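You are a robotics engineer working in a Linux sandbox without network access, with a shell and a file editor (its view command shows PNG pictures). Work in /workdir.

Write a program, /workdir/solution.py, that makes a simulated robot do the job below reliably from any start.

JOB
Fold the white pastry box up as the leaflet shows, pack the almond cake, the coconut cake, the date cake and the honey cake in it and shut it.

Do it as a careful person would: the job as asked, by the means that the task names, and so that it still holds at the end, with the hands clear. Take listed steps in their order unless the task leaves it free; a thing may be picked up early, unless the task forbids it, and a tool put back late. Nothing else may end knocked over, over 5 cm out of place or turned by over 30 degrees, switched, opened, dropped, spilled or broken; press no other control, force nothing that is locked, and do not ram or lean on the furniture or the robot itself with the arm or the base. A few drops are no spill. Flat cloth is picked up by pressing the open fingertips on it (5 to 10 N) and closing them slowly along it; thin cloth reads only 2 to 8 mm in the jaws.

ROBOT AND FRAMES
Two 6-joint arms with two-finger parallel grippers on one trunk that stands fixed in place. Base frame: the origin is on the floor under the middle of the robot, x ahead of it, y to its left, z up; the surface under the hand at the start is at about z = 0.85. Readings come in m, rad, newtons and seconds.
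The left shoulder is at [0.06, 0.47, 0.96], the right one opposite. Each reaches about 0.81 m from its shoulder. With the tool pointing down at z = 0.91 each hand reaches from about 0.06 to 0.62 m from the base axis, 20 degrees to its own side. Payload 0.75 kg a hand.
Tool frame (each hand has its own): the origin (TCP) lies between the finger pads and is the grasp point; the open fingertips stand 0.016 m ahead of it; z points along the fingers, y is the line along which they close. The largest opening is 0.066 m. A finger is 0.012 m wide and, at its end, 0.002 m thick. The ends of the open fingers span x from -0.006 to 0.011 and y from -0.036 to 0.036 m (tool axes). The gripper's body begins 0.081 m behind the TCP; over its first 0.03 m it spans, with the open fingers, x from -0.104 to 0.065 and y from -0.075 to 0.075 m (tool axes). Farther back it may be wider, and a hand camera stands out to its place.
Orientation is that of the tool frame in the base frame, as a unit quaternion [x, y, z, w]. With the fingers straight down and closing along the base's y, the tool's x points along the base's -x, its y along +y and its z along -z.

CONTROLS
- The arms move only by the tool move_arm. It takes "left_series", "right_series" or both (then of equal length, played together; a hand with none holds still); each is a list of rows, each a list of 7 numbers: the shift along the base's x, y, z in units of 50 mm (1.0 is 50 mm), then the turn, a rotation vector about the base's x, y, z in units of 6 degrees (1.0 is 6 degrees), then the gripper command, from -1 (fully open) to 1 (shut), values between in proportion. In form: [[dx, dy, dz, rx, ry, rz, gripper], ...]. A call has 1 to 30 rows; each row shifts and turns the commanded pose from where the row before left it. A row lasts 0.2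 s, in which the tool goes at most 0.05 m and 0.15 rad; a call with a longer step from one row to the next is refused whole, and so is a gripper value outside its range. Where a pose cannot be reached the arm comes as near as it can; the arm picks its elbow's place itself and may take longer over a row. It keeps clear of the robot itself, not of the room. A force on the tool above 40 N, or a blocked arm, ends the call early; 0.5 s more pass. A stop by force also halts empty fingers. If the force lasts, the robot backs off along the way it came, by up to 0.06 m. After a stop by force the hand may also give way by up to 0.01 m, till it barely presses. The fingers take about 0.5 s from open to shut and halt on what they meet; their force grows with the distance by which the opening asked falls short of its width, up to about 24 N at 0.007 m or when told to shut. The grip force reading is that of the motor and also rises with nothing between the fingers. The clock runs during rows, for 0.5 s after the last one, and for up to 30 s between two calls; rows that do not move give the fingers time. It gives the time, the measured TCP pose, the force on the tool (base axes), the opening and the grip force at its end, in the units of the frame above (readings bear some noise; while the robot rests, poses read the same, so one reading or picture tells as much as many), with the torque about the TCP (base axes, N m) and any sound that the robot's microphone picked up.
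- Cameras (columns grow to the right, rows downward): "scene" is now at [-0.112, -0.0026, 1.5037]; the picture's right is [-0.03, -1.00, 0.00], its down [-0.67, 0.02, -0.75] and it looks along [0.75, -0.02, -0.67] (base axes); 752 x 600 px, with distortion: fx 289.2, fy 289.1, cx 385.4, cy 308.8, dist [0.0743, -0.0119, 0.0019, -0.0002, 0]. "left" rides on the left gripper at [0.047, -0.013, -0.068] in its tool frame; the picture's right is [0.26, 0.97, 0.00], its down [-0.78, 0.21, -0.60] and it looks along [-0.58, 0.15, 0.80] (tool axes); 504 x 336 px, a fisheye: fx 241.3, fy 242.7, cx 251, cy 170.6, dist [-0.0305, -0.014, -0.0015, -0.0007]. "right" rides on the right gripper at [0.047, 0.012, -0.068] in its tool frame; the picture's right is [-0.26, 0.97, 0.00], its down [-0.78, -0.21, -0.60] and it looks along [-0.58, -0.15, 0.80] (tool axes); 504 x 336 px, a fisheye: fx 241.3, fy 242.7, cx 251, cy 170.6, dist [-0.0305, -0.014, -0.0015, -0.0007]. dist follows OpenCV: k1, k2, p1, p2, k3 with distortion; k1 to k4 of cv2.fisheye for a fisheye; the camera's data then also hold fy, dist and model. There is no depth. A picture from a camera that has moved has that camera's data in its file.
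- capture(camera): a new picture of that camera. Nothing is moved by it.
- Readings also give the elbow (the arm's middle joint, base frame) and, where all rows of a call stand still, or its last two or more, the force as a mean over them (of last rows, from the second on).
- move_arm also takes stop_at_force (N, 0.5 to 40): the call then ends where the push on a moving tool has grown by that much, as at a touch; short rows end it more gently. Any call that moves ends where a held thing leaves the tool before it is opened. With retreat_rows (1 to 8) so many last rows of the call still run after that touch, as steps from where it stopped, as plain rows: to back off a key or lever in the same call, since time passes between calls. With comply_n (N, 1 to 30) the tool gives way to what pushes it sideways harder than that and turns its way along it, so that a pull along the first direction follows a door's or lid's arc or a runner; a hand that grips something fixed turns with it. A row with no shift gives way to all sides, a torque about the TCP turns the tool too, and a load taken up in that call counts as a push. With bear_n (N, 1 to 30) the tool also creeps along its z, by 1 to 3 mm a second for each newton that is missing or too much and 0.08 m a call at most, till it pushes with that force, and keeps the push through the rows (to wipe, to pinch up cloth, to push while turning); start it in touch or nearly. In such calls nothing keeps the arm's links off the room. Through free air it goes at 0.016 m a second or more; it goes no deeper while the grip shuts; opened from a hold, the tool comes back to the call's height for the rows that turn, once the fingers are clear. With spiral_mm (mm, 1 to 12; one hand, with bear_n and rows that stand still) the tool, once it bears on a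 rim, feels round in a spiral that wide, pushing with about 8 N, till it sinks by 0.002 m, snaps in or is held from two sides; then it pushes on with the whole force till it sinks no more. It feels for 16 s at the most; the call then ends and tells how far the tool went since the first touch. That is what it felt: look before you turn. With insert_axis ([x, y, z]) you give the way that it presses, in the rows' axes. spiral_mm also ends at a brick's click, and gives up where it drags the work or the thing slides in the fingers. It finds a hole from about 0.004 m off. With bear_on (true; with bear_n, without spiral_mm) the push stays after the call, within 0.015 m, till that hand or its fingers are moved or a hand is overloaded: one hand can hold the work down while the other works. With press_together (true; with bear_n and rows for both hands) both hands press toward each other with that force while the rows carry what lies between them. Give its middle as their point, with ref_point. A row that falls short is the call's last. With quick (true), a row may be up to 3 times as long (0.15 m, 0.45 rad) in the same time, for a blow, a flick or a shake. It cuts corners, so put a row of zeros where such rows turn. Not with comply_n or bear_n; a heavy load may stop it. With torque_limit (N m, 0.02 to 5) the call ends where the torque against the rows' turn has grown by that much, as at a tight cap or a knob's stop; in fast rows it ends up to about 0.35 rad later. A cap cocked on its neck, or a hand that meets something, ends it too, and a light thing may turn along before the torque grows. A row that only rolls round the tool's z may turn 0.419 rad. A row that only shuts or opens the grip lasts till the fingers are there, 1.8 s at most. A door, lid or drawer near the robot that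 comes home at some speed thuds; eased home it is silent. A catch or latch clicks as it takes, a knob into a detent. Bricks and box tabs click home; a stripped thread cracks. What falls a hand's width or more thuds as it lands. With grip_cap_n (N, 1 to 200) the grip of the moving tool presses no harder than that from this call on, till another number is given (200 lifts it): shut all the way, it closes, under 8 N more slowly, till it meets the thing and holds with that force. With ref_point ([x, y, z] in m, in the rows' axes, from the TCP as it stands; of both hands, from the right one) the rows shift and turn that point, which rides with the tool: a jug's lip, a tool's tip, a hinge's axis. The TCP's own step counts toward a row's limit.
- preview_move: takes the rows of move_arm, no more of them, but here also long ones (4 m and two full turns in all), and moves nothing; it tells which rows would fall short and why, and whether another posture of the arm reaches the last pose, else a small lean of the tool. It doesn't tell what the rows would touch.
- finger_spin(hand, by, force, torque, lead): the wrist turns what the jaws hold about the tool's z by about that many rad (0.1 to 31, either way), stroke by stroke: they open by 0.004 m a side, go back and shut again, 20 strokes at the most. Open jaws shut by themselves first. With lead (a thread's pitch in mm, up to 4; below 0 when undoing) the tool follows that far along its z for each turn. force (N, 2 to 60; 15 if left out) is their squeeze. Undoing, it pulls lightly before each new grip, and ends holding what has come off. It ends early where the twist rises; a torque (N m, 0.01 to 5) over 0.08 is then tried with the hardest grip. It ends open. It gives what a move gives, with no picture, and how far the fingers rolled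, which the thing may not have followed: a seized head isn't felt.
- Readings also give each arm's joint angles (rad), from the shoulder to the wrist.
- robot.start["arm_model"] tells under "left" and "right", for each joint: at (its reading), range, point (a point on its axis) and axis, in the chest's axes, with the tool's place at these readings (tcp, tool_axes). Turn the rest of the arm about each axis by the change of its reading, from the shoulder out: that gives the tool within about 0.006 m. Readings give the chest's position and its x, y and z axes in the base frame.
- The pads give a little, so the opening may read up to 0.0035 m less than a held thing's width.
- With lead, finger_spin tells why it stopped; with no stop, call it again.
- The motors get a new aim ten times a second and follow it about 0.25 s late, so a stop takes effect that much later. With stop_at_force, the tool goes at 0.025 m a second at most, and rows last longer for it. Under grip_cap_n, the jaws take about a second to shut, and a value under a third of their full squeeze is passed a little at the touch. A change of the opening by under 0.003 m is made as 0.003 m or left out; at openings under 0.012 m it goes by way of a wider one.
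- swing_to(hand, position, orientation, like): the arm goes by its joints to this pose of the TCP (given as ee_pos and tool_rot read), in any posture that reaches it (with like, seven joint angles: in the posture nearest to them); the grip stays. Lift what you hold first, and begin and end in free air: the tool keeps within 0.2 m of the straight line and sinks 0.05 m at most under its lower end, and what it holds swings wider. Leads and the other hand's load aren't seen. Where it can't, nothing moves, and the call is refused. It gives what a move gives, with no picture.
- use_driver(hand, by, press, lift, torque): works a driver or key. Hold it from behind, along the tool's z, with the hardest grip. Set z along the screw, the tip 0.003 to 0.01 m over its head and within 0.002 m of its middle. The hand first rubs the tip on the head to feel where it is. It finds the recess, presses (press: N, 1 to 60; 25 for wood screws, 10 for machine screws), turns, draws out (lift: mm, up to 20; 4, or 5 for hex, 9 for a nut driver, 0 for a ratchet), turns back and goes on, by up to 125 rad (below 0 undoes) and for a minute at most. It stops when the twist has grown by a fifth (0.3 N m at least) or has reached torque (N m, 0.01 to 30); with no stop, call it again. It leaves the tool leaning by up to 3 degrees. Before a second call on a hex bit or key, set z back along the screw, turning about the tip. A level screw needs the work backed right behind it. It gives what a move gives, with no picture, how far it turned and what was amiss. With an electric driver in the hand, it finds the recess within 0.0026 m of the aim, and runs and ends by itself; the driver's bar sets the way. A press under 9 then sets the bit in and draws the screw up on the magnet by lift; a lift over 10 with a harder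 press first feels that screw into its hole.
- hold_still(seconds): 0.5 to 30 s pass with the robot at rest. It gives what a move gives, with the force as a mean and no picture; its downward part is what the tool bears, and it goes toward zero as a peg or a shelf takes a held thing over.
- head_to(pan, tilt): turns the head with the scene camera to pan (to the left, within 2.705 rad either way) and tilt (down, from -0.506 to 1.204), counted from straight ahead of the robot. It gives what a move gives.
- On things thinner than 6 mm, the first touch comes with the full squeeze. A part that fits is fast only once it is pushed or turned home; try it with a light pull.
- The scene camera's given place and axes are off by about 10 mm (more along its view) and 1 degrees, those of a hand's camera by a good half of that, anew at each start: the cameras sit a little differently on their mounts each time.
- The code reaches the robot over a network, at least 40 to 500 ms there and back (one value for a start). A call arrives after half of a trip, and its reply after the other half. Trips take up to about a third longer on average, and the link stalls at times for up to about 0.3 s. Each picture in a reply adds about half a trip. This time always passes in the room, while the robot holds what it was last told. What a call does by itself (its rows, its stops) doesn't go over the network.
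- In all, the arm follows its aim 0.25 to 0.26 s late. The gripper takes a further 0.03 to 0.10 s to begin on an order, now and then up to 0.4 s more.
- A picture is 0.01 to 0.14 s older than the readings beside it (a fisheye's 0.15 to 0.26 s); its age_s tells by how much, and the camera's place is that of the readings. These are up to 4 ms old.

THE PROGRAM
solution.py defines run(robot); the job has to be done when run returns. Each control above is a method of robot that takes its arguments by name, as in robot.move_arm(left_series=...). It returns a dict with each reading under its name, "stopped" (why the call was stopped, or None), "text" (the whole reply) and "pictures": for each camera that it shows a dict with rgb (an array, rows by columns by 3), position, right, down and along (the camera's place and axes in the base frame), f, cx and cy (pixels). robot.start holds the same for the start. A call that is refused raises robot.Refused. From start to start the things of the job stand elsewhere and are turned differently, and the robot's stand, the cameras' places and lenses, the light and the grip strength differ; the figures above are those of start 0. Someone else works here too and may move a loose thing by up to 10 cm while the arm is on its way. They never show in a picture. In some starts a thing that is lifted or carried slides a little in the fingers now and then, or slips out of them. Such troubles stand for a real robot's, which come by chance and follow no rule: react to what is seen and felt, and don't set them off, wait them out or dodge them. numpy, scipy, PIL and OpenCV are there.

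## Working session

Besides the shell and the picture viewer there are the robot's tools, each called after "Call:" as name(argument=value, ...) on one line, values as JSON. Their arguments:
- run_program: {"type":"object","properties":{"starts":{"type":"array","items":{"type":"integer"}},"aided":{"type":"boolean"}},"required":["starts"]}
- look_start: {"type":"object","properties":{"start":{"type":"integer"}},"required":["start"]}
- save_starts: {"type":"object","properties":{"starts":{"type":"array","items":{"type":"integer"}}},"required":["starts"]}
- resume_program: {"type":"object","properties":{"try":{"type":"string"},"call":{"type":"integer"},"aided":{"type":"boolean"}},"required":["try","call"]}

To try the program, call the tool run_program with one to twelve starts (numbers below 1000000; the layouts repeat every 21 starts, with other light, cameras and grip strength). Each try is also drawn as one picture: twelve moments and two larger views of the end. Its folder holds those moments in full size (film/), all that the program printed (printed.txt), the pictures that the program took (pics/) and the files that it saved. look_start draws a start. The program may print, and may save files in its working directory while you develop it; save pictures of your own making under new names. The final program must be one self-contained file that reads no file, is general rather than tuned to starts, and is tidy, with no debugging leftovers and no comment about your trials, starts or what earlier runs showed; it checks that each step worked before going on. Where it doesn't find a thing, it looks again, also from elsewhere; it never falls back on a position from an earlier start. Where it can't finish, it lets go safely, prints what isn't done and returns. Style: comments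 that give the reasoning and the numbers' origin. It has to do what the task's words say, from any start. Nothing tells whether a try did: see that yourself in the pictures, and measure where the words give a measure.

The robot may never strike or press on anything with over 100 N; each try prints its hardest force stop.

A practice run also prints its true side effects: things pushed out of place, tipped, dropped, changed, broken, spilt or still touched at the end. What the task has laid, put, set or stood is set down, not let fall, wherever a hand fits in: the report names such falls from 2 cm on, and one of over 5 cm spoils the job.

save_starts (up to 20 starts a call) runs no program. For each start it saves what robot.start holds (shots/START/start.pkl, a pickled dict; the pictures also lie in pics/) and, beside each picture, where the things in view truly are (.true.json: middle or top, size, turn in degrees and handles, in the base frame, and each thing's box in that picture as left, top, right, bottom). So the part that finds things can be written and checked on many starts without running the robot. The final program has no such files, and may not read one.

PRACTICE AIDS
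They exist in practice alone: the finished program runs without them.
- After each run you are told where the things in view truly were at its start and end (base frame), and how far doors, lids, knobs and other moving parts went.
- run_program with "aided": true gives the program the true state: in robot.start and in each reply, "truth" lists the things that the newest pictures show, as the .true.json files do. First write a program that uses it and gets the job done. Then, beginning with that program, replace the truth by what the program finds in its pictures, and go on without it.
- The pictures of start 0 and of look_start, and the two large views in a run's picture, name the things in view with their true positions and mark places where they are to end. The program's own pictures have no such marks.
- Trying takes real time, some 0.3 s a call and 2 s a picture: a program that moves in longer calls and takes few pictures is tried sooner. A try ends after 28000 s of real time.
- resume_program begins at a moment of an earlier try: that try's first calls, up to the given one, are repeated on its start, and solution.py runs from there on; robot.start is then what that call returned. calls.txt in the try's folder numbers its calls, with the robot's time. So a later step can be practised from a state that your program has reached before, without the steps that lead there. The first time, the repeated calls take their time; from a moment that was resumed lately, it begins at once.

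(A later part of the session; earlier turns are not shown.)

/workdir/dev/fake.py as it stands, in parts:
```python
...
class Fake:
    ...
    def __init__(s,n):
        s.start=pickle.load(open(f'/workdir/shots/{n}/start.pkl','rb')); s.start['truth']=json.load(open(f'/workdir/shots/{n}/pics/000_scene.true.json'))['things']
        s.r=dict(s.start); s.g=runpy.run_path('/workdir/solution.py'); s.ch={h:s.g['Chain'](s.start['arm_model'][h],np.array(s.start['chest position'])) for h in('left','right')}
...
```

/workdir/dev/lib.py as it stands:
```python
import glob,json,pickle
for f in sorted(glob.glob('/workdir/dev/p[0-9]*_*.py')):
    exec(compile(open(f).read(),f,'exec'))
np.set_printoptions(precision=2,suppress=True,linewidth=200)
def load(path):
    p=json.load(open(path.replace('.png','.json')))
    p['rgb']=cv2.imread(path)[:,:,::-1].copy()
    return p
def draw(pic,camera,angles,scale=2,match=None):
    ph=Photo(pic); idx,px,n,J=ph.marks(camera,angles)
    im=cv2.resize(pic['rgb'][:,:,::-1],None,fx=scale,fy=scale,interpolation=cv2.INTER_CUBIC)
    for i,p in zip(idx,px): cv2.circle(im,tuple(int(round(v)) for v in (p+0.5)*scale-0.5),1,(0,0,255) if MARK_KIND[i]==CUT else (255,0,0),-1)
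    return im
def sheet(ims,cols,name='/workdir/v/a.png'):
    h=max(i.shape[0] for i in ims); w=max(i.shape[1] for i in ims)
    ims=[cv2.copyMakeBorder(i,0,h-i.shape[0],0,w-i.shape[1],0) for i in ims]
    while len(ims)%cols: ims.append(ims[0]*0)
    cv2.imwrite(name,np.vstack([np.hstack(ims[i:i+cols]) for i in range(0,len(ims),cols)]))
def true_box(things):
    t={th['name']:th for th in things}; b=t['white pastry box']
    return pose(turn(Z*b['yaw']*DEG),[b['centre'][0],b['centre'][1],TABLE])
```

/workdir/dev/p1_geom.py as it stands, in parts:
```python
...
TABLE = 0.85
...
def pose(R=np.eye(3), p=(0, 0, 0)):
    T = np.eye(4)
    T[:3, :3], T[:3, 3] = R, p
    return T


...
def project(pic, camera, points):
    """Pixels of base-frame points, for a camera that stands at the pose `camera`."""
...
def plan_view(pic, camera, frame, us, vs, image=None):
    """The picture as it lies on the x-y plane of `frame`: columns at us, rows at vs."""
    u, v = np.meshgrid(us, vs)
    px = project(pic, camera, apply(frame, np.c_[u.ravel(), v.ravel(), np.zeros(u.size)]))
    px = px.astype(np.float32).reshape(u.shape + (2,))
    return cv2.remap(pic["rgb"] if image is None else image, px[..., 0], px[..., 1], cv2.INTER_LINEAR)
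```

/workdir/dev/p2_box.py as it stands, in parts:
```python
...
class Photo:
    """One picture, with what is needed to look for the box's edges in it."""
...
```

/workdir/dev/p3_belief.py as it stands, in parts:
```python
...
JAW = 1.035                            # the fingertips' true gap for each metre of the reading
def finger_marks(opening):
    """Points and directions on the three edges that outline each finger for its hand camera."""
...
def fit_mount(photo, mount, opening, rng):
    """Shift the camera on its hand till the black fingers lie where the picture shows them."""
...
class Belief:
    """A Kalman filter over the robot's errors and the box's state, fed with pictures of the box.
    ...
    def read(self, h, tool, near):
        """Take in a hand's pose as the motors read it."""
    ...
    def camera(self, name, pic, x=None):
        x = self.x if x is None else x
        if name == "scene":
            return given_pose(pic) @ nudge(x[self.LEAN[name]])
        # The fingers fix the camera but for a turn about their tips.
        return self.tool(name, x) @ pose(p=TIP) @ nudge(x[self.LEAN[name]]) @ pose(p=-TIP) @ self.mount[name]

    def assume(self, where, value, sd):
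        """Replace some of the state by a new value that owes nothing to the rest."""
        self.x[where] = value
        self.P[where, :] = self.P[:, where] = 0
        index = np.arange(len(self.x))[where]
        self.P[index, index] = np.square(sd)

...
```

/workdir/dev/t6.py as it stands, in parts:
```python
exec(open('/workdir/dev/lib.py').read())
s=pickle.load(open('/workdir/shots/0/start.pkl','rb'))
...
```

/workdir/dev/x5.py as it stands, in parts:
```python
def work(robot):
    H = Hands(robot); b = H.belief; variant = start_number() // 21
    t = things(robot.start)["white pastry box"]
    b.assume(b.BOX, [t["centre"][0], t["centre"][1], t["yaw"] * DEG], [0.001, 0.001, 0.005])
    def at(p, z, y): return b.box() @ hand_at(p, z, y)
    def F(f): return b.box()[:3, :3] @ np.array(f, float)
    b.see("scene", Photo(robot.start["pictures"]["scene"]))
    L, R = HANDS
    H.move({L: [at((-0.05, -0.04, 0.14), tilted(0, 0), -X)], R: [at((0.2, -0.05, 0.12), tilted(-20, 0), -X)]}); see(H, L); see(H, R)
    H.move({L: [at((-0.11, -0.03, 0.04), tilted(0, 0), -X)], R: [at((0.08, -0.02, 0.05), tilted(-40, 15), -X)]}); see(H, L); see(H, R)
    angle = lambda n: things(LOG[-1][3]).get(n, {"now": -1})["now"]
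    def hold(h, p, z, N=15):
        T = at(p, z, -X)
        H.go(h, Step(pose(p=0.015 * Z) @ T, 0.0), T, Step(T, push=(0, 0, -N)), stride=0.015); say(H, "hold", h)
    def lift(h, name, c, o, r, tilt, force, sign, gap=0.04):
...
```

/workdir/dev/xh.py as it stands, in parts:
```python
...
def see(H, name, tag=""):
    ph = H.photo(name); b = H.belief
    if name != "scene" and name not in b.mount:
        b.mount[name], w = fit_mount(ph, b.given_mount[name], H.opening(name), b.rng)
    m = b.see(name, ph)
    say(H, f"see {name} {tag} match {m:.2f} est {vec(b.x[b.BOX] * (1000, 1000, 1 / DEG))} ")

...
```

Call:
run_program(starts=[0,21,42,63,84], aided=true)

```text
start 0: the program ran to its end; ended at 35 s after 23 calls; force stops 0; side effects: none; picture: runs/011_start0/film.png
truly, at the start (base frame, m): white pastry box middle [0.41, 0.189, 0.851], turned -94.0 degrees; almond cake middle [0.371, -0.217, 0.864], turned -14.0 degrees; white pastry box inside top [0.412, 0.189, 0.853], turned -94.0 degrees; coconut cake middle [0.443, -0.173, 0.864], turned -104.0 degrees; date cake middle [0.327, -0.145, 0.863], turned -104.0 degrees; honey cake middle [0.399, -0.101, 0.863], turned -14.0 degrees; white pastry box right front ear middle [0.301, 0.088, 0.851], turned to -0.0 degrees (shut 90.0, open 0.0); cake salver middle [0.385, -0.159, 0.853], turned -59.0 degrees; white pastry box wall top middle [0.285, 0.198, 0.851], turned to -0.0 degrees (shut 90.0, open 0.0); white pastry box inner wall middle [0.26, 0.2, 0.851], turned to -0.0 degrees (shut 90.0, open 0.0); white pastry box front wall middle [0.311, 0.196, 0.851], turned to -0.0 degrees (shut 90.0, open 0.0); white pastry box right side middle [0.402, 0.08, 0.851], turned to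 0.0 degrees (shut 90.0, open 0.0); white pastry box left front ear middle [0.316, 0.305, 0.851], turned to -0.0 degrees (shut 90.0, open 0.0); white pastry box right back ear middle [0.5, 0.073, 0.851], turned to 0.0 degrees (shut 90.0, open 0.0); white pastry box left side middle [0.418, 0.298, 0.851], turned to 0.0 degrees (shut 90.0, open 0.0); white pastry box back wall middle [0.509, 0.182, 0.851], turned to -0.0 degrees (shut 90.0, open 0.0)
truly, at the end (base frame, m): white pastry box middle [0.409, 0.188, 0.851], turned -94.0 degrees; almond cake middle [0.371, -0.217, 0.864], turned -14.0 degrees; white pastry box inside top [0.411, 0.188, 0.853], turned -94.0 degrees; coconut cake middle [0.443, -0.173, 0.864], turned -104.0 degrees; date cake middle [0.327, -0.145, 0.863], turned -104.0 degrees; honey cake middle [0.399, -0.101, 0.863], turned -14.0 degrees; white pastry box right side middle [0.402, 0.079, 0.852], turned to 0.1 degrees (shut 90.0, open 0.0); white pastry box back wall middle [0.508, 0.181, 0.852], turned to 0.0 degrees (shut 90.0, open 0.0); white pastry box right back ear middle [0.5, 0.072, 0.852], turned to 0.1 degrees (shut 90.0, open 0.0); white pastry box front wall middle [0.31, 0.195, 0.852], turned to 0.1 degrees (shut 90.0, open 0.0); white pastry box right front ear middle [0.3, 0.086, 0.852], turned to 0.0 degrees (shut 90.0, open 0.0); white pastry box left side middle [0.417, 0.297, 0.852], turned to 0.0 degrees (shut 90.0, open 0.0); white pastry box wall top middle [0.285, 0.196, 0.852], turned to -0.0 degrees (shut 90.0, open 0.0); white pastry box left back ear middle [0.515, 0.289, 0.852], turned to 0.1 degrees (shut 90.0, open 0.0); white pastry box lid middle [0.602, 0.174, 0.852], turned to -0.0 degrees (shut 90.0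, open 0.0); white pastry box right lid wing middle [0.598, 0.075, 0.852], turned to 0.0 degrees (shut 90.0, open 0.0)
truly, parts that move: white pastry box right front ear turns from 90 (shut) to 0 (open) degrees: -0 at the start, -0 to -0 on the way, 0 at the end; white pastry box wall top turns from 90 (shut) to 0 (open) degrees: -0 at the start, -0 to -0 on the way, -0 at the end; white pastry box inner wall turns from 90 (shut) to 0 (open) degrees: -0 at the start, -0 to -0 on the way, -0 at the end; white pastry box front wall turns from 90 (shut) to 0 (open) degrees: -0 at the start, -0 to 0.1 on the way, 0.1 at the end; white pastry box right side turns from 90 (shut) to 0 (open) degrees: 0 at the start, 0 to 0.1 on the way, 0.1 at the end; white pastry box left front ear turns from 90 (shut) to 0 (open) degrees: -0 at the start, -0 to -0 on the way, 0 at the end; white pastry box right back ear turns from 90 (shut) to 0 (open) degrees: 0 at the start, 0 to 0.1 on the way, 0.1 at the end; white pastry box left side turns from 90 (shut) to 0 (open) degrees: 0 at the start, 0 to 0.6 on the way, 0 at the end

start 21: the program ran to its end; ended at 32 s after 23 calls; force stops 0; side effects: none; picture: runs/011_start21/film.png
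truly, at the start (base frame, m): white pastry box middle [0.41, 0.189, 0.851], turned -94.0 degrees; almond cake middle [0.371, -0.217, 0.864], turned -14.0 degrees; white pastry box inside top [0.412, 0.189, 0.853], turned -94.0 degrees; coconut cake middle [0.443, -0.173, 0.864], turned -104.0 degrees; date cake middle [0.327, -0.145, 0.863], turned -104.0 degrees; honey cake middle [0.399, -0.101, 0.863], turned -14.0 degrees; cake salver middle [0.385, -0.159, 0.853], turned -59.0 degrees; white pastry box right front ear middle [0.301, 0.088, 0.851], turned to -0.0 degrees (shut 90.0, open 0.0); white pastry box wall top middle [0.285, 0.198, 0.851], turned to -0.0 degrees (shut 90.0, open 0.0); white pastry box inner wall middle [0.26, 0.2, 0.851], turned to -0.0 degrees (shut 90.0, open 0.0); white pastry box front wall middle [0.311, 0.196, 0.851], turned to -0.0 degrees (shut 90.0, open 0.0); white pastry box right side middle [0.402, 0.08, 0.851], turned to 0.0 degrees (shut 90.0, open 0.0); white pastry box left front ear middle [0.316, 0.305, 0.851], turned to -0.0 degrees (shut 90.0, open 0.0); white pastry box right back ear middle [0.5, 0.073, 0.851], turned to 0.0 degrees (shut 90.0, open 0.0); white pastry box left side middle [0.418, 0.298, 0.851], turned to 0.0 degrees (shut 90.0, open 0.0); white pastry box back wall middle [0.509, 0.182, 0.851], turned to -0.0 degrees (shut 90.0, open 0.0)
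truly, at the end (base frame, m): white pastry box middle [0.41, 0.187, 0.852], turned -94.0 degrees; almond cake middle [0.371, -0.217, 0.864], turned -14.0 degrees; white pastry box inside top [0.412, 0.187, 0.853], turned -94.0 degrees; coconut cake middle [0.443, -0.173, 0.864], turned -104.0 degrees; date cake middle [0.327, -0.145, 0.863], turned -104.0 degrees; honey cake middle [0.399, -0.101, 0.863], turned -14.0 degrees; white pastry box right side middle [0.403, 0.078, 0.852], turned to 0.1 degrees (shut 90.0, open 0.0); white pastry box back wall middle [0.509, 0.18, 0.852], turned to -0.0 degrees (shut 90.0, open 0.0); white pastry box right back ear middle [0.501, 0.072, 0.852], turned to 0.2 degrees (shut 90.0, open 0.0); white pastry box front wall middle [0.311, 0.194, 0.852], turned to 0.2 degrees (shut 90.0, open 0.0); white pastry box left side middle [0.417, 0.296, 0.852], turned to 0.0 degrees (shut 90.0, open 0.0); white pastry box right front ear middle [0.301, 0.085, 0.852], turned to 0.0 degrees (shut 90.0, open 0.0); white pastry box wall top middle [0.285, 0.195, 0.852], turned to 0.0 degrees (shut 90.0, open 0.0); white pastry box left back ear middle [0.516, 0.289, 0.852], turned to 0.8 degrees (shut 90.0, open 0.0); white pastry box lid middle [0.603, 0.174, 0.852], turned to 0.0 degrees (shut 90.0, open 0.0); white pastry box left front ear middle [0.316, 0.303, 0.852], turned to 0.2 degrees (shut 90.0, open 0.0)
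truly, parts that move: white pastry box right front ear turns from 90 (shut) to 0 (open) degrees: -0 at the start, -0 to -0 on the way, 0 at the end; white pastry box wall top turns from 90 (shut) to 0 (open) degrees: -0 at the start, -0 to -0 on the way, 0 at the end; white pastry box inner wall turns from 90 (shut) to 0 (open) degrees: -0 at the start, -0 to -0 on the way, -0 at the end; white pastry box front wall turns from 90 (shut) to 0 (open) degrees: -0 at the start, -0 to 0.2 on the way, 0.2 at the end; white pastry box right side turns from 90 (shut) to 0 (open) degrees: 0 at the start, 0 to 0.1 on the way, 0.1 at the end; white pastry box left front ear turns from 90 (shut) to 0 (open) degrees: -0 at the start, -0 to 0.2 on the way, 0.2 at the end; white pastry box right back ear turns from 90 (shut) to 0 (open) degrees: 0 at the start, 0 to 0.2 on the way, 0.2 at the end; white pastry box left side turns from 90 (shut) to 0 (open) degrees: 0 at the start, 0 to 0 on the way, 0 at the end

start 42: the program ran to its end; ended at 39 s after 24 calls; force stops 0; side effects: none; picture: runs/011_start42/film.png
truly, at the start (base frame, m): white pastry box middle [0.41, 0.189, 0.851], turned -94.0 degrees; almond cake middle [0.371, -0.217, 0.864], turned -14.0 degrees; white pastry box inside top [0.412, 0.189, 0.853], turned -94.0 degrees; coconut cake middle [0.443, -0.173, 0.864], turned -104.0 degrees; date cake middle [0.327, -0.145, 0.863], turned -104.0 degrees; honey cake middle [0.399, -0.101, 0.863], turned -14.0 degrees; white pastry box right front ear middle [0.301, 0.088, 0.851], turned to -0.0 degrees (shut 90.0, open 0.0); cake salver middle [0.385, -0.159, 0.853], turned -59.0 degrees; white pastry box wall top middle [0.285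, 0.198, 0.851], turned to -0.0 degrees (shut 90.0, open 0.0); white pastry box inner wall middle [0.26, 0.2, 0.851], turned to -0.0 degrees (shut 90.0, open 0.0); white pastry box front wall middle [0.311, 0.196, 0.851], turned to -0.0 degrees (shut 90.0, open 0.0); white pastry box right side middle [0.402, 0.08, 0.851], turned to 0.0 degrees (shut 90.0, open 0.0); white pastry box left front ear middle [0.316, 0.305, 0.851], turned to -0.0 degrees (shut 90.0, open 0.0); white pastry box right back ear middle [0.5, 0.073, 0.851], turned to 0.0 degrees (shut 90.0, open 0.0); white pastry box left side middle [0.418, 0.298, 0.851], turned to 0.0 degrees (shut 90.0, open 0.0); white pastry box back wall middle [0.509, 0.182, 0.851], turned to -0.0 degrees (shut 90.0, open 0.0)
truly, at the end (base frame, m): white pastry box middle [0.416, 0.183, 0.851], turned -96.0 degrees; almond cake middle [0.371, -0.217, 0.864], turned -14.0 degrees; white pastry box inside top [0.418, 0.183, 0.853], turned -96.0 degrees; coconut cake middle [0.443, -0.173, 0.864], turned -104.0 degrees; date cake middle [0.327, -0.145, 0.863], turned -104.0 degrees; honey cake middle [0.399, -0.101, 0.863], turned -14.0 degrees; white pastry box right side middle [0.405, 0.074, 0.852], turned to 0.3 degrees (shut 90.0, open 0.0); white pastry box right back ear middle [0.504, 0.065, 0.852], turned to 0.2 degrees (shut 90.0, open 0.0); white pastry box back wall middle [0.515, 0.173, 0.851], turned to 0.0 degrees (shut 90.0, open 0.0); white pastry box right lid wing middle [0.602, 0.065, 0.852], turned to 0.0 degrees (shut 90.0, open 0.0); white pastry box lid middle [0.608, 0.164, 0.852], turned to 0.0 degrees (shut 90.0, open 0.0); white pastry box front wall middle [0.317, 0.193, 0.852], turned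 to 0.4 degrees (shut 90.0, open 0.0); white pastry box right front ear middle [0.304, 0.084, 0.852], turned to -0.0 degrees (shut 90.0, open 0.0); white pastry box left side middle [0.427, 0.291, 0.852], turned to 0.2 degrees (shut 90.0, open 0.0); white pastry box left back ear middle [0.525, 0.281, 0.852], turned to 0.2 degrees (shut 90.0, open 0.0); white pastry box wall top middle [0.292, 0.195, 0.852], turned to 1.1 degrees (shut 90.0, open 0.0)
truly, parts that move: white pastry box right front ear turns from 90 (shut) to 0 (open) degrees: -0 at the start, -0 to -0 on the way, -0 at the end; white pastry box wall top turns from 90 (shut) to 0 (open) degrees: -0 at the start, -0 to 4 on the way, 1.1 at the end; white pastry box inner wall turns from 90 (shut) to 0 (open) degrees: -0 at the start, -0 to 3.3 on the way, 1.3 at the end; white pastry box front wall turns from 90 (shut) to 0 (open) degrees: -0 at the start, -0 to 8.3 on the way, 0.4 at the end; white pastry box right side turns from 90 (shut) to 0 (open) degrees: 0 at the start, 0 to 0.3 on the way, 0.3 at the end; white pastry box left front ear turns from 90 (shut) to 0 (open) degrees: -0 at the start, -0 to -0 on the way, -0 at the end; white pastry box right back ear turns from 90 (shut) to 0 (open) degrees: 0 at the start, 0 to 0.2 on the way, 0.2 at the end; white pastry box left side turns from 90 (shut) to 0 (open) degrees: 0 at the start, 0 to 0.2 on the way, 0.2 at the end

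start 63: the program ran to its end; ended at 41 s after 23 calls; force stops 0; side effects: none; picture: runs/011_start63/film.png
truly, at the start (base frame, m): white pastry box middle [0.41, 0.189, 0.851], turned -94.0 degrees; almond cake middle [0.371, -0.217, 0.864], turned -14.0 degrees; white pastry box inside top [0.412, 0.189, 0.853], turned -94.0 degrees; coconut cake middle [0.443, -0.173, 0.864], turned -104.0 degrees; date cake middle [0.327, -0.145, 0.863], turned -104.0 degrees; honey cake middle [0.399, -0.101, 0.863], turned -14.0 degrees; white pastry box right front ear middle [0.301, 0.088, 0.851], turned to -0.0 degrees (shut 90.0, open 0.0); white pastry box front wall middle [0.311, 0.196, 0.851], turned to -0.0 degrees (shut 90.0, open 0.0); white pastry box wall top middle [0.285, 0.198, 0.851], turned to -0.0 degrees (shut 90.0, open 0.0); white pastry box inner wall middle [0.26, 0.2, 0.851], turned to -0.0 degrees (shut 90.0, open 0.0); white pastry box right side middle [0.402, 0.08, 0.851], turned to 0.0 degrees (shut 90.0, open 0.0); white pastry box left front ear middle [0.316, 0.305, 0.851], turned to -0.0 degrees (shut 90.0, open 0.0); white pastry box left side middle [0.418, 0.298, 0.851], turned to 0.0 degrees (shut 90.0, open 0.0); white pastry box right back ear middle [0.5, 0.073, 0.851], turned to 0.0 degrees (shut 90.0, open 0.0); white pastry box back wall middle [0.509, 0.182, 0.851], turned to -0.0 degrees (shut 90.0, open 0.0); cake salver middle [0.385, -0.159, 0.853], turned -59.0 degrees
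truly, at the end (base frame, m): white pastry box middle [0.409, 0.191, 0.851], turned -94.0 degrees; almond cake middle [0.371, -0.217, 0.864], turned -14.0 degrees; white pastry box inside top [0.411, 0.191, 0.853], turned -94.0 degrees; coconut cake middle [0.443, -0.173, 0.864], turned -104.0 degrees; date cake middle [0.327, -0.145, 0.863], turned -104.0 degrees; honey cake middle [0.399, -0.101, 0.863], turned -14.0 degrees; white pastry box left side middle [0.417, 0.3, 0.852], turned to 0.1 degrees (shut 90.0, open 0.0); white pastry box right side middle [0.402, 0.082, 0.852], turned to 0.0 degrees (shut 90.0, open 0.0); white pastry box back wall middle [0.508, 0.184, 0.852], turned to 0.0 degrees (shut 90.0, open 0.0); white pastry box front wall middle [0.31, 0.198, 0.852], turned to 0.0 degrees (shut 90.0, open 0.0); white pastry box right front ear middle [0.3, 0.089, 0.852], turned to 0.0 degrees (shut 90.0, open 0.0); white pastry box left back ear middle [0.516, 0.293, 0.852], turned to 0.0 degrees (shut 90.0, open 0.0); white pastry box left front ear middle [0.316, 0.307, 0.852], turned to 0.0 degrees (shut 90.0, open 0.0); white pastry box wall top middle [0.285, 0.2, 0.852], turned to -0.0 degrees (shut 90.0, open 0.0); white pastry box right back ear middle [0.5, 0.075, 0.852], turned to 0.0 degrees (shut 90.0, open 0.0); white pastry box inner wall middle [0.259, 0.202, 0.852], turned to -0.0 degrees (shut 90.0, open 0.0)
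truly, parts that move: white pastry box right front ear turns from 90 (shut) to 0 (open) degrees: -0 at the start, -0 to -0 on the way, 0 at the end; white pastry box front wall turns from 90 (shut) to 0 (open) degrees: -0 at the start, -0 to -0 on the way, 0 at the end; white pastry box wall top turns from 90 (shut) to 0 (open) degrees: -0 at the start, -0 to -0 on the way, -0 at the end; white pastry box inner wall turns from 90 (shut) to 0 (open) degrees: -0 at the start, -0 to -0 on the way, -0 at the end; white pastry box right side turns from 90 (shut) to 0 (open) degrees: 0 at the start, 0 to 10.3 on the way, 0 at the end; white pastry box left front ear turns from 90 (shut) to 0 (open) degrees: -0 at the start, -0 to -0 on the way, 0 at the end; white pastry box left side turns from 90 (shut) to 0 (open) degrees: 0 at the start, 0 to 0.1 on the way, 0.1 at the end; white pastry box right back ear turns from 90 (shut) to 0 (open) degrees: 0 at the start, 0 to 0 on the way, 0 at the end

start 84: the program ran to its end; ended at 24 s after 20 calls; force stops 0; side effects: none; picture: runs/011_start84/film.png
truly, at the start (base frame, m): white pastry box middle [0.41, 0.189, 0.851], turned -94.0 degrees; almond cake middle [0.371, -0.217, 0.864], turned -14.0 degrees; white pastry box inside top [0.412, 0.189, 0.853], turned -94.0 degrees; coconut cake middle [0.443, -0.173, 0.864], turned -104.0 degrees; date cake middle [0.327, -0.145, 0.863], turned -104.0 degrees; honey cake middle [0.399, -0.101, 0.863], turned -14.0 degrees; white pastry box front wall middle [0.311, 0.196, 0.851], turned to -0.0 degrees (shut 90.0, open 0.0); white pastry box wall top middle [0.285, 0.198, 0.851], turned to -0.0 degrees (shut 90.0, open 0.0); cake salver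 middle [0.385, -0.159, 0.853], turned -59.0 degrees; white pastry box inner wall middle [0.26, 0.2, 0.851], turned to -0.0 degrees (shut 90.0, open 0.0); white pastry box right front ear middle [0.301, 0.088, 0.851], turned to -0.0 degrees (shut 90.0, open 0.0); white pastry box right side middle [0.402, 0.08, 0.851], turned to 0.0 degrees (shut 90.0, open 0.0); white pastry box left front ear middle [0.316, 0.305, 0.851], turned to -0.0 degrees (shut 90.0, open 0.0); white pastry box left side middle [0.418, 0.298, 0.851], turned to 0.0 degrees (shut 90.0, open 0.0); white pastry box back wall middle [0.509, 0.182, 0.851], turned to -0.0 degrees (shut 90.0, open 0.0); white pastry box right back ear middle [0.5, 0.073, 0.851], turned to 0.0 degrees (shut 90.0, open 0.0)
truly, at the end (base frame, m): white pastry box middle [0.304, 0.093, 0.852], turned -111.0 degrees; almond cake middle [0.37, -0.219, 0.864], turned -13.0 degrees; white pastry box inside top [0.306, 0.092, 0.853], turned -111.0 degrees; coconut cake middle [0.442, -0.175, 0.864], turned -103.0 degrees; date cake middle [0.326, -0.147, 0.863], turned -103.0 degrees; honey cake middle [0.398, -0.103, 0.863], turned -13.0 degrees; white pastry box left lid wing middle [0.523, 0.117, 0.852], turned to -0.1 degrees (shut 90.0, open 0.0); white pastry box left back ear middle [0.435, 0.16, 0.852], turned to 0.3 degrees (shut 90.0, open 0.0); white pastry box right back ear middle [0.359, -0.044, 0.852], turned to 0.3 degrees (shut 90.0, open 0.0); white pastry box lid middle [0.485, 0.025, 0.852], turned to -0.0 degrees (shut 90.0, open 0.0); white pastry box right side middle [0.266, -0.01, 0.852], turned to 0.4 degrees (shut 90.0, open 0.0); white pastry box back wall middle [0.397, 0.058, 0.852], turned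 to -0.0 degrees (shut 90.0, open 0.0); white pastry box right lid wing middle [0.453, -0.069, 0.852], turned to -0.0 degrees (shut 90.0, open 0.0); cake salver middle [0.384, -0.161, 0.853], turned -58.0 degrees; white pastry box lid flap middle [0.569, -0.007, 0.852], turned to 0.0 degrees (shut 90.0, open 0.0); white pastry box left side middle [0.343, 0.195, 0.852], turned to 0.3 degrees (shut 90.0, open 0.0)
truly, parts that move: white pastry box front wall turns from 90 (shut) to 0 (open) degrees: -0 at the start, -0 to 0.1 on the way, 0.1 at the end; white pastry box wall top turns from 90 (shut) to 0 (open) degrees: -0 at the start, -0 to -0 on the way, 0 at the end; white pastry box inner wall turns from 90 (shut) to 0 (open) degrees: -0 at the start, -0 to -0 on the way, 0 at the end; white pastry box right front ear turns from 90 (shut) to 0 (open) degrees: -0 at the start, -0 to -0 on the way, 0 at the end; white pastry box right side turns from 90 (shut) to 0 (open) degrees: 0 at the start, 0 to 0.4 on the way, 0.4 at the end; white pastry box left front ear turns from 90 (shut) to 0 (open) degrees: -0 at the start, -0 to 0.2 on the way, 0.2 at the end; white pastry box left side turns from 90 (shut) to 0 (open) degrees: 0 at the start, 0 to 0.3 on the way, 0.3 at the end; white pastry box back wall turns from 90 (shut) to 0 (open) degrees: -0 at the start, -0 to 0.1 on the way, -0 at the end
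```

```bash
cd /workdir; for k in 0 21 42 63 84; do echo "== $k"; tail -n +5 runs/011_start$k/out.txt | sed 's/box 410,189,-94//'; done
```

```text
== 0
[7 t=8] hold tip 32.0,31.8,2.4 off 2.0,1.8,-2.1 F 4,-3,12 op 0.0 gf 18.5   
[8 t=10] over tip -124.1,-12.0,24.4 off -1.4,-2.0,2.4 F -0,1,2 op 40.3 gf 0.0   
[9 t=12] in tip -112.5,-14.1,10.6 off 2.2,-4.1,-0.6 F -7,-5,4 op 41.3 gf 1.9   
[10 t=14] flick tip -96.7,-16.2,30.0 off 14.6,-6.2,1.8 F -0,-1,-4 op 40.3 gf 0.1   
[11 t=16] back tip -120.5,-10.2,15.3 off 2.2,-0.2,-0.7 F 0,1,2 op 40.3 gf 0.1   
[12 t=18] in tip -112.4,-11.9,10.5 off 2.2,-1.9,-0.7 F -7,-4,5 op 41.0 gf 1.0   
[13 t=20] flick tip -96.2,-14.4,29.5 off 15.2,-4.4,1.3 F -1,-0,-4 op 40.3 gf 0.1   
[14 t=21] back tip -121.2,-10.1,17.7 off 1.5,-0.1,1.7 F 0,1,2 op 40.3 gf 0.0   
[15 t=24] in tip -112.2,-13.5,10.3 off 2.4,-3.5,-0.9 F -6,-4,4 op 41.3 gf 2.1   
[16 t=26] flick tip -96.7,-15.1,29.7 off 14.7,-5.1,1.5 F -1,-1,-3 op 40.3 gf 0.1   
[17 t=27] back tip -120.7,-10.8,17.2 off 2.0,-0.8,1.2 F 1,2,2 op 40.3 gf 0.0   
[18 t=29] under tip -102.7,-10.6,12.9 off 0.0,-0.6,1.7 F -6,-5,7 op 40.3 gf 0.0   
[20 t=32] arc 45 tip -90.7,-11.6,36.8 off 2.6,-1.6,1.7 F -1,-1,-3 op 40.3 gf 0.0   
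[23 t=35] end box 409,188,-94  
== 21
[7 t=7] hold tip 31.4,31.9,4.3 off 1.4,1.9,-0.2 F 1,-1,15 op 0.0 gf 20.5 box 411,190,-94  
[8 t=9] over tip -125.2,-10.8,23.1 off -0.5,-0.8,-1.7 F 0,1,2 op 40.5 gf 0.0 box 411,190,-94  
[9 t=11] in tip -125.2,-9.5,17.6 off -8.5,0.5,3.2 F -11,-3,15 op 40.2 gf 0.0 box 411,190,-94  
[10 t=13] flick tip -103.2,-13.1,31.9 off 10.2,-3.1,0.5 F -1,-1,-4 op 40.5 gf 0.0 box 411,189,-94  
[11 t=14] back tip -125.5,-9.6,18.5 off -0.8,0.4,-0.4 F 1,1,3 op 40.5 gf 0.1 box 411,189,-94  
[12 t=16] in tip -125.8,-9.2,17.2 off -9.1,0.8,2.8 F -13,-4,18 op 40.2 gf 0.0 box 411,189,-94  
[13 t=18] flick tip -103.1,-15.0,32.8 off 10.3,-5.0,1.4 F -0,-1,-4 op 40.5 gf 0.0 box 411,189,-94  
[14 t=20] back tip -123.0,-10.1,19.5 off 1.6,-0.1,0.7 F 0,2,2 op 40.5 gf 0.1 box 411,189,-94  
[15 t=22] in tip -123.4,-10.2,17.2 off -6.7,-0.2,2.8 F -12,-2,16 op 40.2 gf 0.1 box 411,189,-94  
[16 t=24] flick tip -103.2,-14.3,32.8 off 10.2,-4.3,1.4 F -0,-1,-4 op 40.5 gf 0.0 box 411,189,-94  
[17 t=25] back tip -124.6,-11.8,18.0 off 0.1,-1.8,-0.8 F 1,1,1 op 40.5 gf 0.3 box 411,189,-94  
[18 t=27] under tip -120.5,-8.1,17.3 off -15.8,1.9,2.9 F -15,-7,18 op 40.2 gf 0.0 box 411,189,-94  
[20 t=29] arc 45 tip -94.7,-11.6,36.0 off 0.5,-1.6,-1.9 F -0,-1,-4 op 40.5 gf 0.0 box 411,189,-94  
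[23 t=32] end box 410,187,-94  
== 42
[7 t=8] hold tip 52.2,50.2,2.8 off 2.2,0.2,-1.7 F -5,3,13 op 0.0 gf 24.6   
[9 t=13] over tip -18.1,-163.3,21.6 off -0.1,-0.6,-0.4 F -0,1,3 op 40.4 gf 0.0   
[10 t=16] in tip -18.3,-154.3,11.9 off -0.3,0.3,0.7 F -4,-8,6 op 40.4 gf 0.3   
[11 t=18] flick tip -20.3,-148.4,31.0 off -2.3,4.7,2.8 F -0,-1,-4 op 40.4 gf 0.0   
[12 t=19] back tip -18.4,-163.1,16.8 off -0.4,-0.4,0.8 F 2,1,2 op 40.4 gf 0.0   
[13 t=21] in tip -17.7,-154.7,11.5 off 0.3,0.0,0.3 F -4,-8,7 op 40.4 gf 0.2   
[14 t=23] flick tip -19.9,-148.4,30.7 off -1.9,4.7,2.5 F -1,-1,-4 op 40.4 gf 0.0   
[15 t=24] back tip -17.4,-162.9,16.4 off 0.6,-0.3,0.4 F 1,1,2 op 40.4 gf 0.0   
[16 t=27] in tip -17.5,-154.5,11.5 off 0.5,0.2,0.3 F -4,-8,7 op 40.4 gf 0.7   
[17 t=29] flick tip -19.7,-149.7,29.1 off -1.7,3.4,0.9 F 1,-2,-5 op 40.4 gf 1.1  fw=8 iw=3 wt=4 
[18 t=30] back tip -18.4,-163.2,16.9 off -0.4,-0.5,0.9 F 1,1,2 op 40.4 gf 0.0   
[19 t=32] under tip -16.8,-147.1,11.5 off 1.2,-4.5,0.3 F -6,-12,8 op 41.1 gf 2.5 box 414,187,-95  
[21 t=35] arc 45 tip -18.2,-83.8,36.1 off -0.2,-0.6,1.1 F -3,-3,-1 op 40.4 gf 0.0 box 418,186,-96  
[24 t=38] end box 416,183,-96  
== 63
[8 t=12] hold tip -29.1,-0.8,2.5 off 0.9,-0.8,-1.0 F 1,1,12 op 0.0 gf 19.8   
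[9 t=13] over tip 121.9,-23.3,25.6 off -2.3,-3.3,1.3 F 2,-2,1 op 40.5 gf 0.1   
[10 t=16] in tip 115.1,-24.3,12.4 off -1.1,-4.3,-1.4 F 11,-4,2 op 40.8 gf 1.3   
[11 t=18] flick tip 113.1,-24.0,21.9 off 0.1,-4.0,-8.9 F 7,-1,-6 op 41.4 gf 3.3  rs=10 
[12 t=20] back tip 123.0,-18.9,16.7 off -1.2,1.1,-1.6 F -3,1,2 op 40.5 gf 0.1 box 410,190,-94  
[13 t=22] in tip 114.7,-24.8,12.2 off -1.6,-4.8,-1.6 F 11,-4,3 op 40.8 gf 1.2 box 410,190,-94  
[14 t=25] flick tip 112.7,-23.6,22.5 off -0.2,-3.6,-8.3 F 8,-2,-5 op 41.4 gf 3.0 box 410,190,-94 rs=10 
[15 t=26] back tip 125.1,-19.6,13.1 off 0.8,0.4,-5.2 F -4,1,2 op 40.5 gf 0.0 box 410,190,-94  
[16 t=29] in tip 114.7,-23.5,12.1 off -1.5,-3.5,-1.7 F 10,-3,3 op 40.8 gf 0.6 box 410,190,-94  
[17 t=31] flick tip 103.5,-31.7,31.1 off -9.4,-11.7,0.3 F -0,1,-3 op 40.5 gf 0.0 box 410,190,-94  
[18 t=33] back tip 124.5,-19.3,15.4 off 0.2,0.7,-2.9 F -2,1,3 op 40.5 gf 0.0 box 410,190,-94  
[19 t=35] under tip 100.5,-24.7,15.1 off -3.8,-4.7,1.3 F 8,-4,1 op 40.5 gf 0.1 box 410,190,-94  
[21 t=38] arc 45 tip 94.0,-19.2,39.0 off -0.8,0.8,1.7 F 7,-4,-1 op 40.5 gf 0.1 box 410,190,-94  
[23 t=40] end box 409,191,-94  
== 84
[9 t=9] down tip -0.2,-0.7,7.8 off -0.2,-0.7,5.0 F -2,-1,15 op 67.6 gf 0.0   
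[10 t=11] dragged tip 38.4,-44.6,7.4 off -5.5,7.4,4.6 F 1,7,7 op 68.2 gf 0.0 box 378,163,-92  
[13 t=15] down tip -0.9,1.0,7.2 off -0.9,1.0,4.4 F 1,1,22 op 67.6 gf 0.1 box 377,163,-92  
[14 t=17] dragged tip 32.6,-41.3,7.1 off -9.3,12.3,4.3 F -1,8,13 op 67.9 gf 0.1 box 345,137,-91  
[18 t=23] pushed tip -12.7,188.4,6.3 off -12.7,8.4,5.3 F -6,-4,4 op 0.0 gf 17.0 box 311,98,-109  
[20 t=24] end box 304,93,-111  
```

```bash
cd /workdir; cat > dev/t7.py <<'E'
exec(open('/workdir/dev/lib.py').read())
import sys
ims=[]
for n in map(int,sys.argv[1:]):
    s=pickle.load(open(f'/workdir/shots/{n}/start.pkl','rb')); t=json.load(open(f'/workdir/shots/{n}/pics/000_scene.true.json'))['things']
    b=Belief(s); B=true_box(t); b.assume(b.BOX,[B[0,3],B[1,3],np.arctan2(B[1,0],B[0,0])],[.001,.001,.005])
    pic=s['pictures']['scene']; b.see('scene',Photo(pic)); cam=b.camera('scene',pic)
    F=pose(np.array([[0,1,0],[-1,0,0],[0,0,1.]]),(0,0,TABLE))
    us=np.arange(-0.55,0.35,0.0018); vs=np.arange(0.78,0.08,-0.0018)
    im=plan_view(pic,cam,F,us,vs)[:,:,::-1].copy()
    for x in (0.15,0.2,0.25):
        r=int((0.78-x)/0.0018); im[r,::6]=(0,255,0)
    for y in (0,0.2,0.4): im[::6,int((0.55-y)/0.0018)]=(0,255,0)
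    cv2.putText(im,str(n),(5,20),0,0.7,(0,255,255),2); ims.append(im)
sheet(ims,4)
E
python3 dev/t7.py 0 1 2 3 4 5 6 7 8 9 10 11
```

```text
(no output)
```

View /workdir/v/a.png

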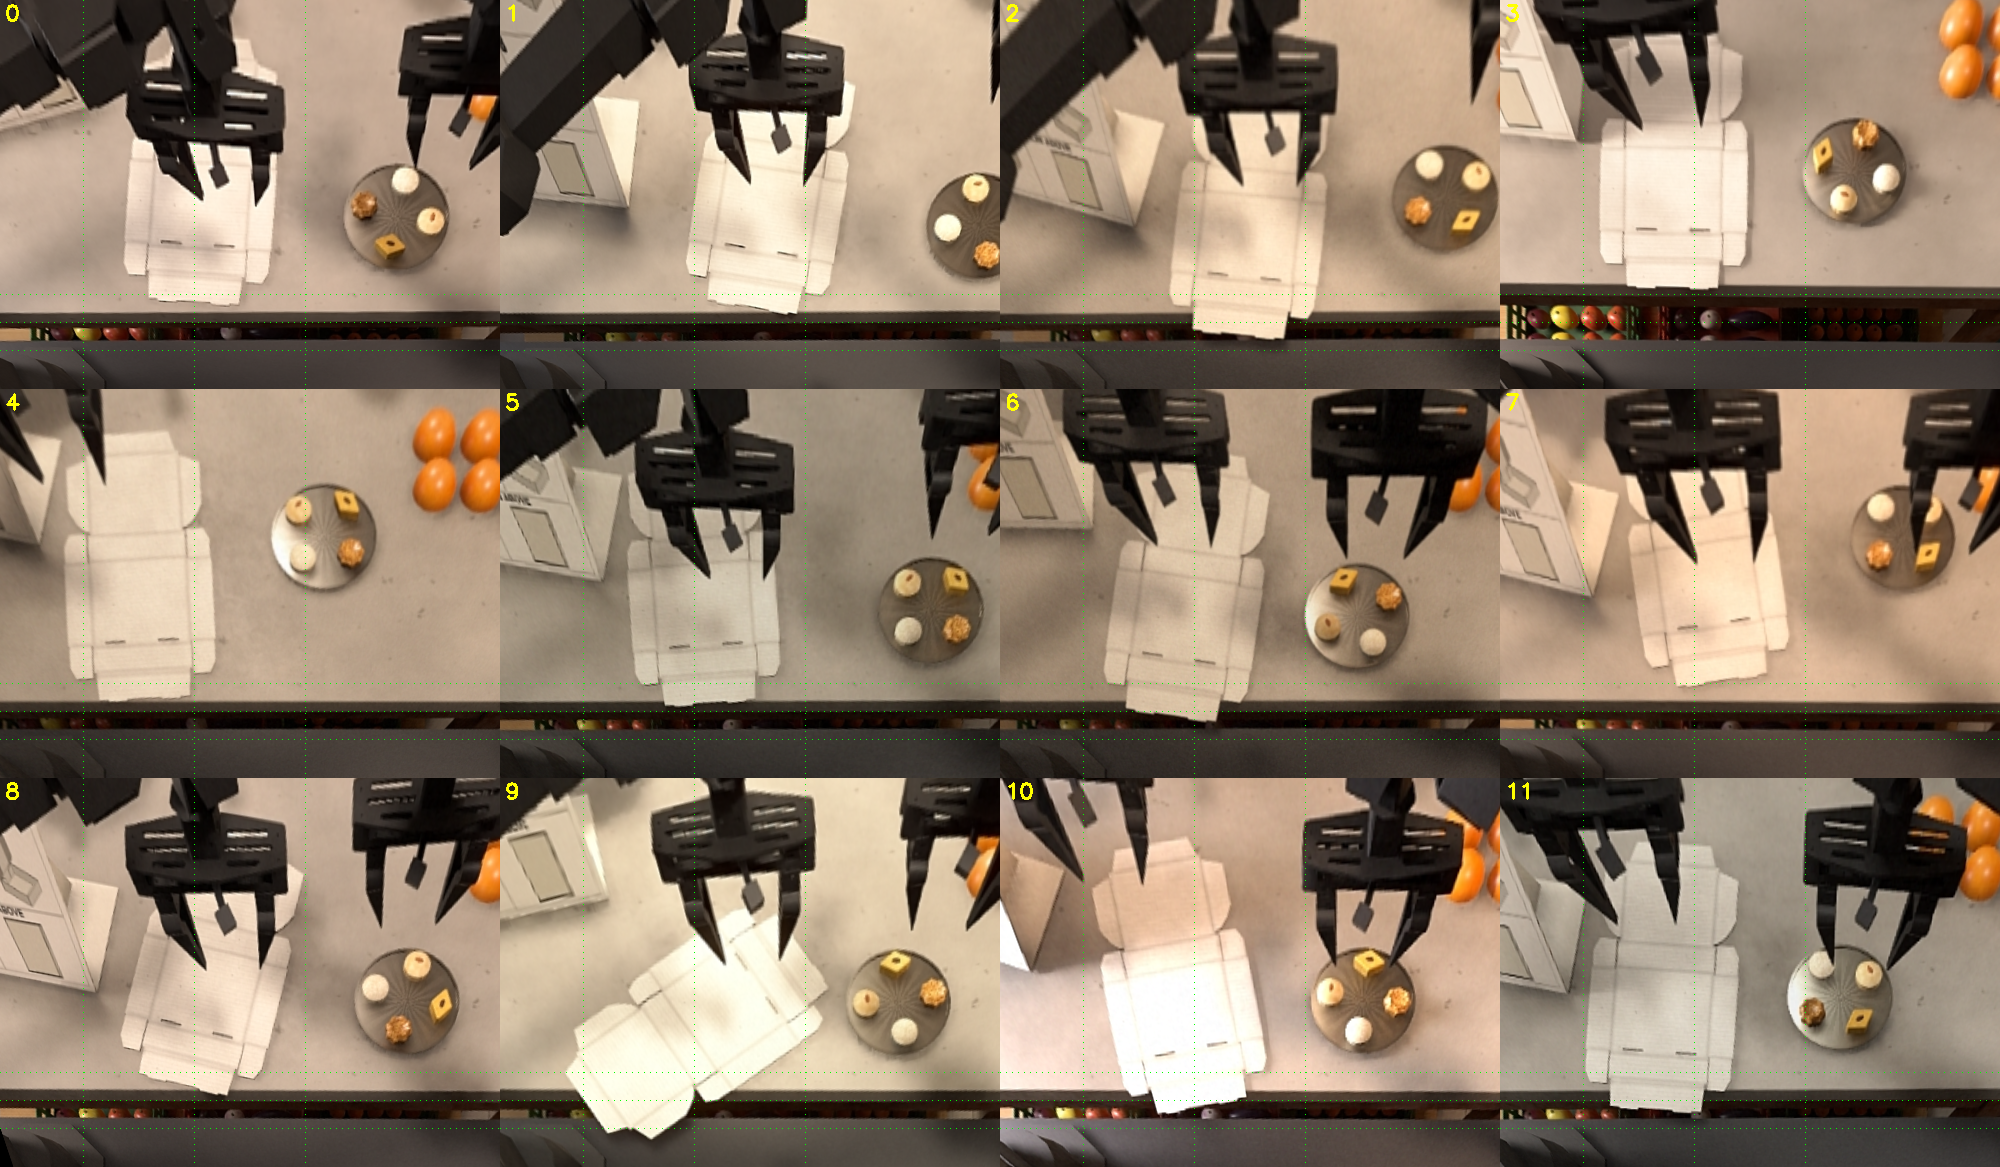

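```bash
cd /workdir; cat > dev/t8.py <<'E'
exec(open('/workdir/dev/lib.py').read())
import sys
ims=[]
for run in sys.argv[1:]:
    d=f'/workdir/runs/{run}'; s=pickle.load(open(d+'/start.pkl','rb')); s['pictures']={c:load(f'{d}/pics/000_{c}.png') for c in ('left','right','scene')}
    b=Belief(s); out=run
    fs=[f for f in sorted(glob.glob(d+'/pics/*_left.png'))]
    for f in fs[:3]:
        pic=load(f); ph=Photo(pic); m,w=fit_mount(ph,b.given_mount['left'],0.066*JAW,b.rng)
        out+=f"  {np.round((m[:3,3]-b.given_mount['left'][:3,3])*1000,1)} {w:.2f}"
        if f==fs[1]:
            pts,_,_=finger_marks(0.066*JAW); im=cv2.resize(pic['rgb'][:,:,::-1],None,fx=2,fy=2)
            for p in project(pic,m,pts): cv2.circle(im,tuple(int(v) for v in p*2+.5),2,(0,0,255),-1)
            ims.append(im[200:600,100:900])
    print(out)
sheet(ims,2)
E
python3 dev/t8.py 010_start84 011_start84 010_start21 011_start21 011_start0 011_start42
```

```text
010_start84  [ 2.7  4.8 -1.1] 0.86  [ 2.7  4.8 -1.2] 0.86  [ 2.7  4.8 -1.3] 0.86
011_start84  [ 2.7  4.8 -1.2] 0.86  [ 2.7  4.8 -1.2] 0.86  [ 2.7  4.8 -1.2] 0.86
010_start21  [-4.9 -5.   4.5] 0.83  [-4.9 -4.9  4.6] 0.88  [-4.9 -4.9  4.4] 0.88
011_start21  [-4.9 -5.   4.5] 0.83  [-4.9 -4.9  4.6] 0.88  [-4.9 -4.9  4.5] 0.88
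011_start0  [10.6 -4.2 -9.6] 0.95  [10.6 -4.2 -9.7] 0.95  [10.6 -4.2 -9.7] 0.94
011_start42  [10.2 -1.6 -5.3] 0.90  [10.2 -1.6 -5.3] 0.92  [10.2 -1.6 -5.3] 0.91
```

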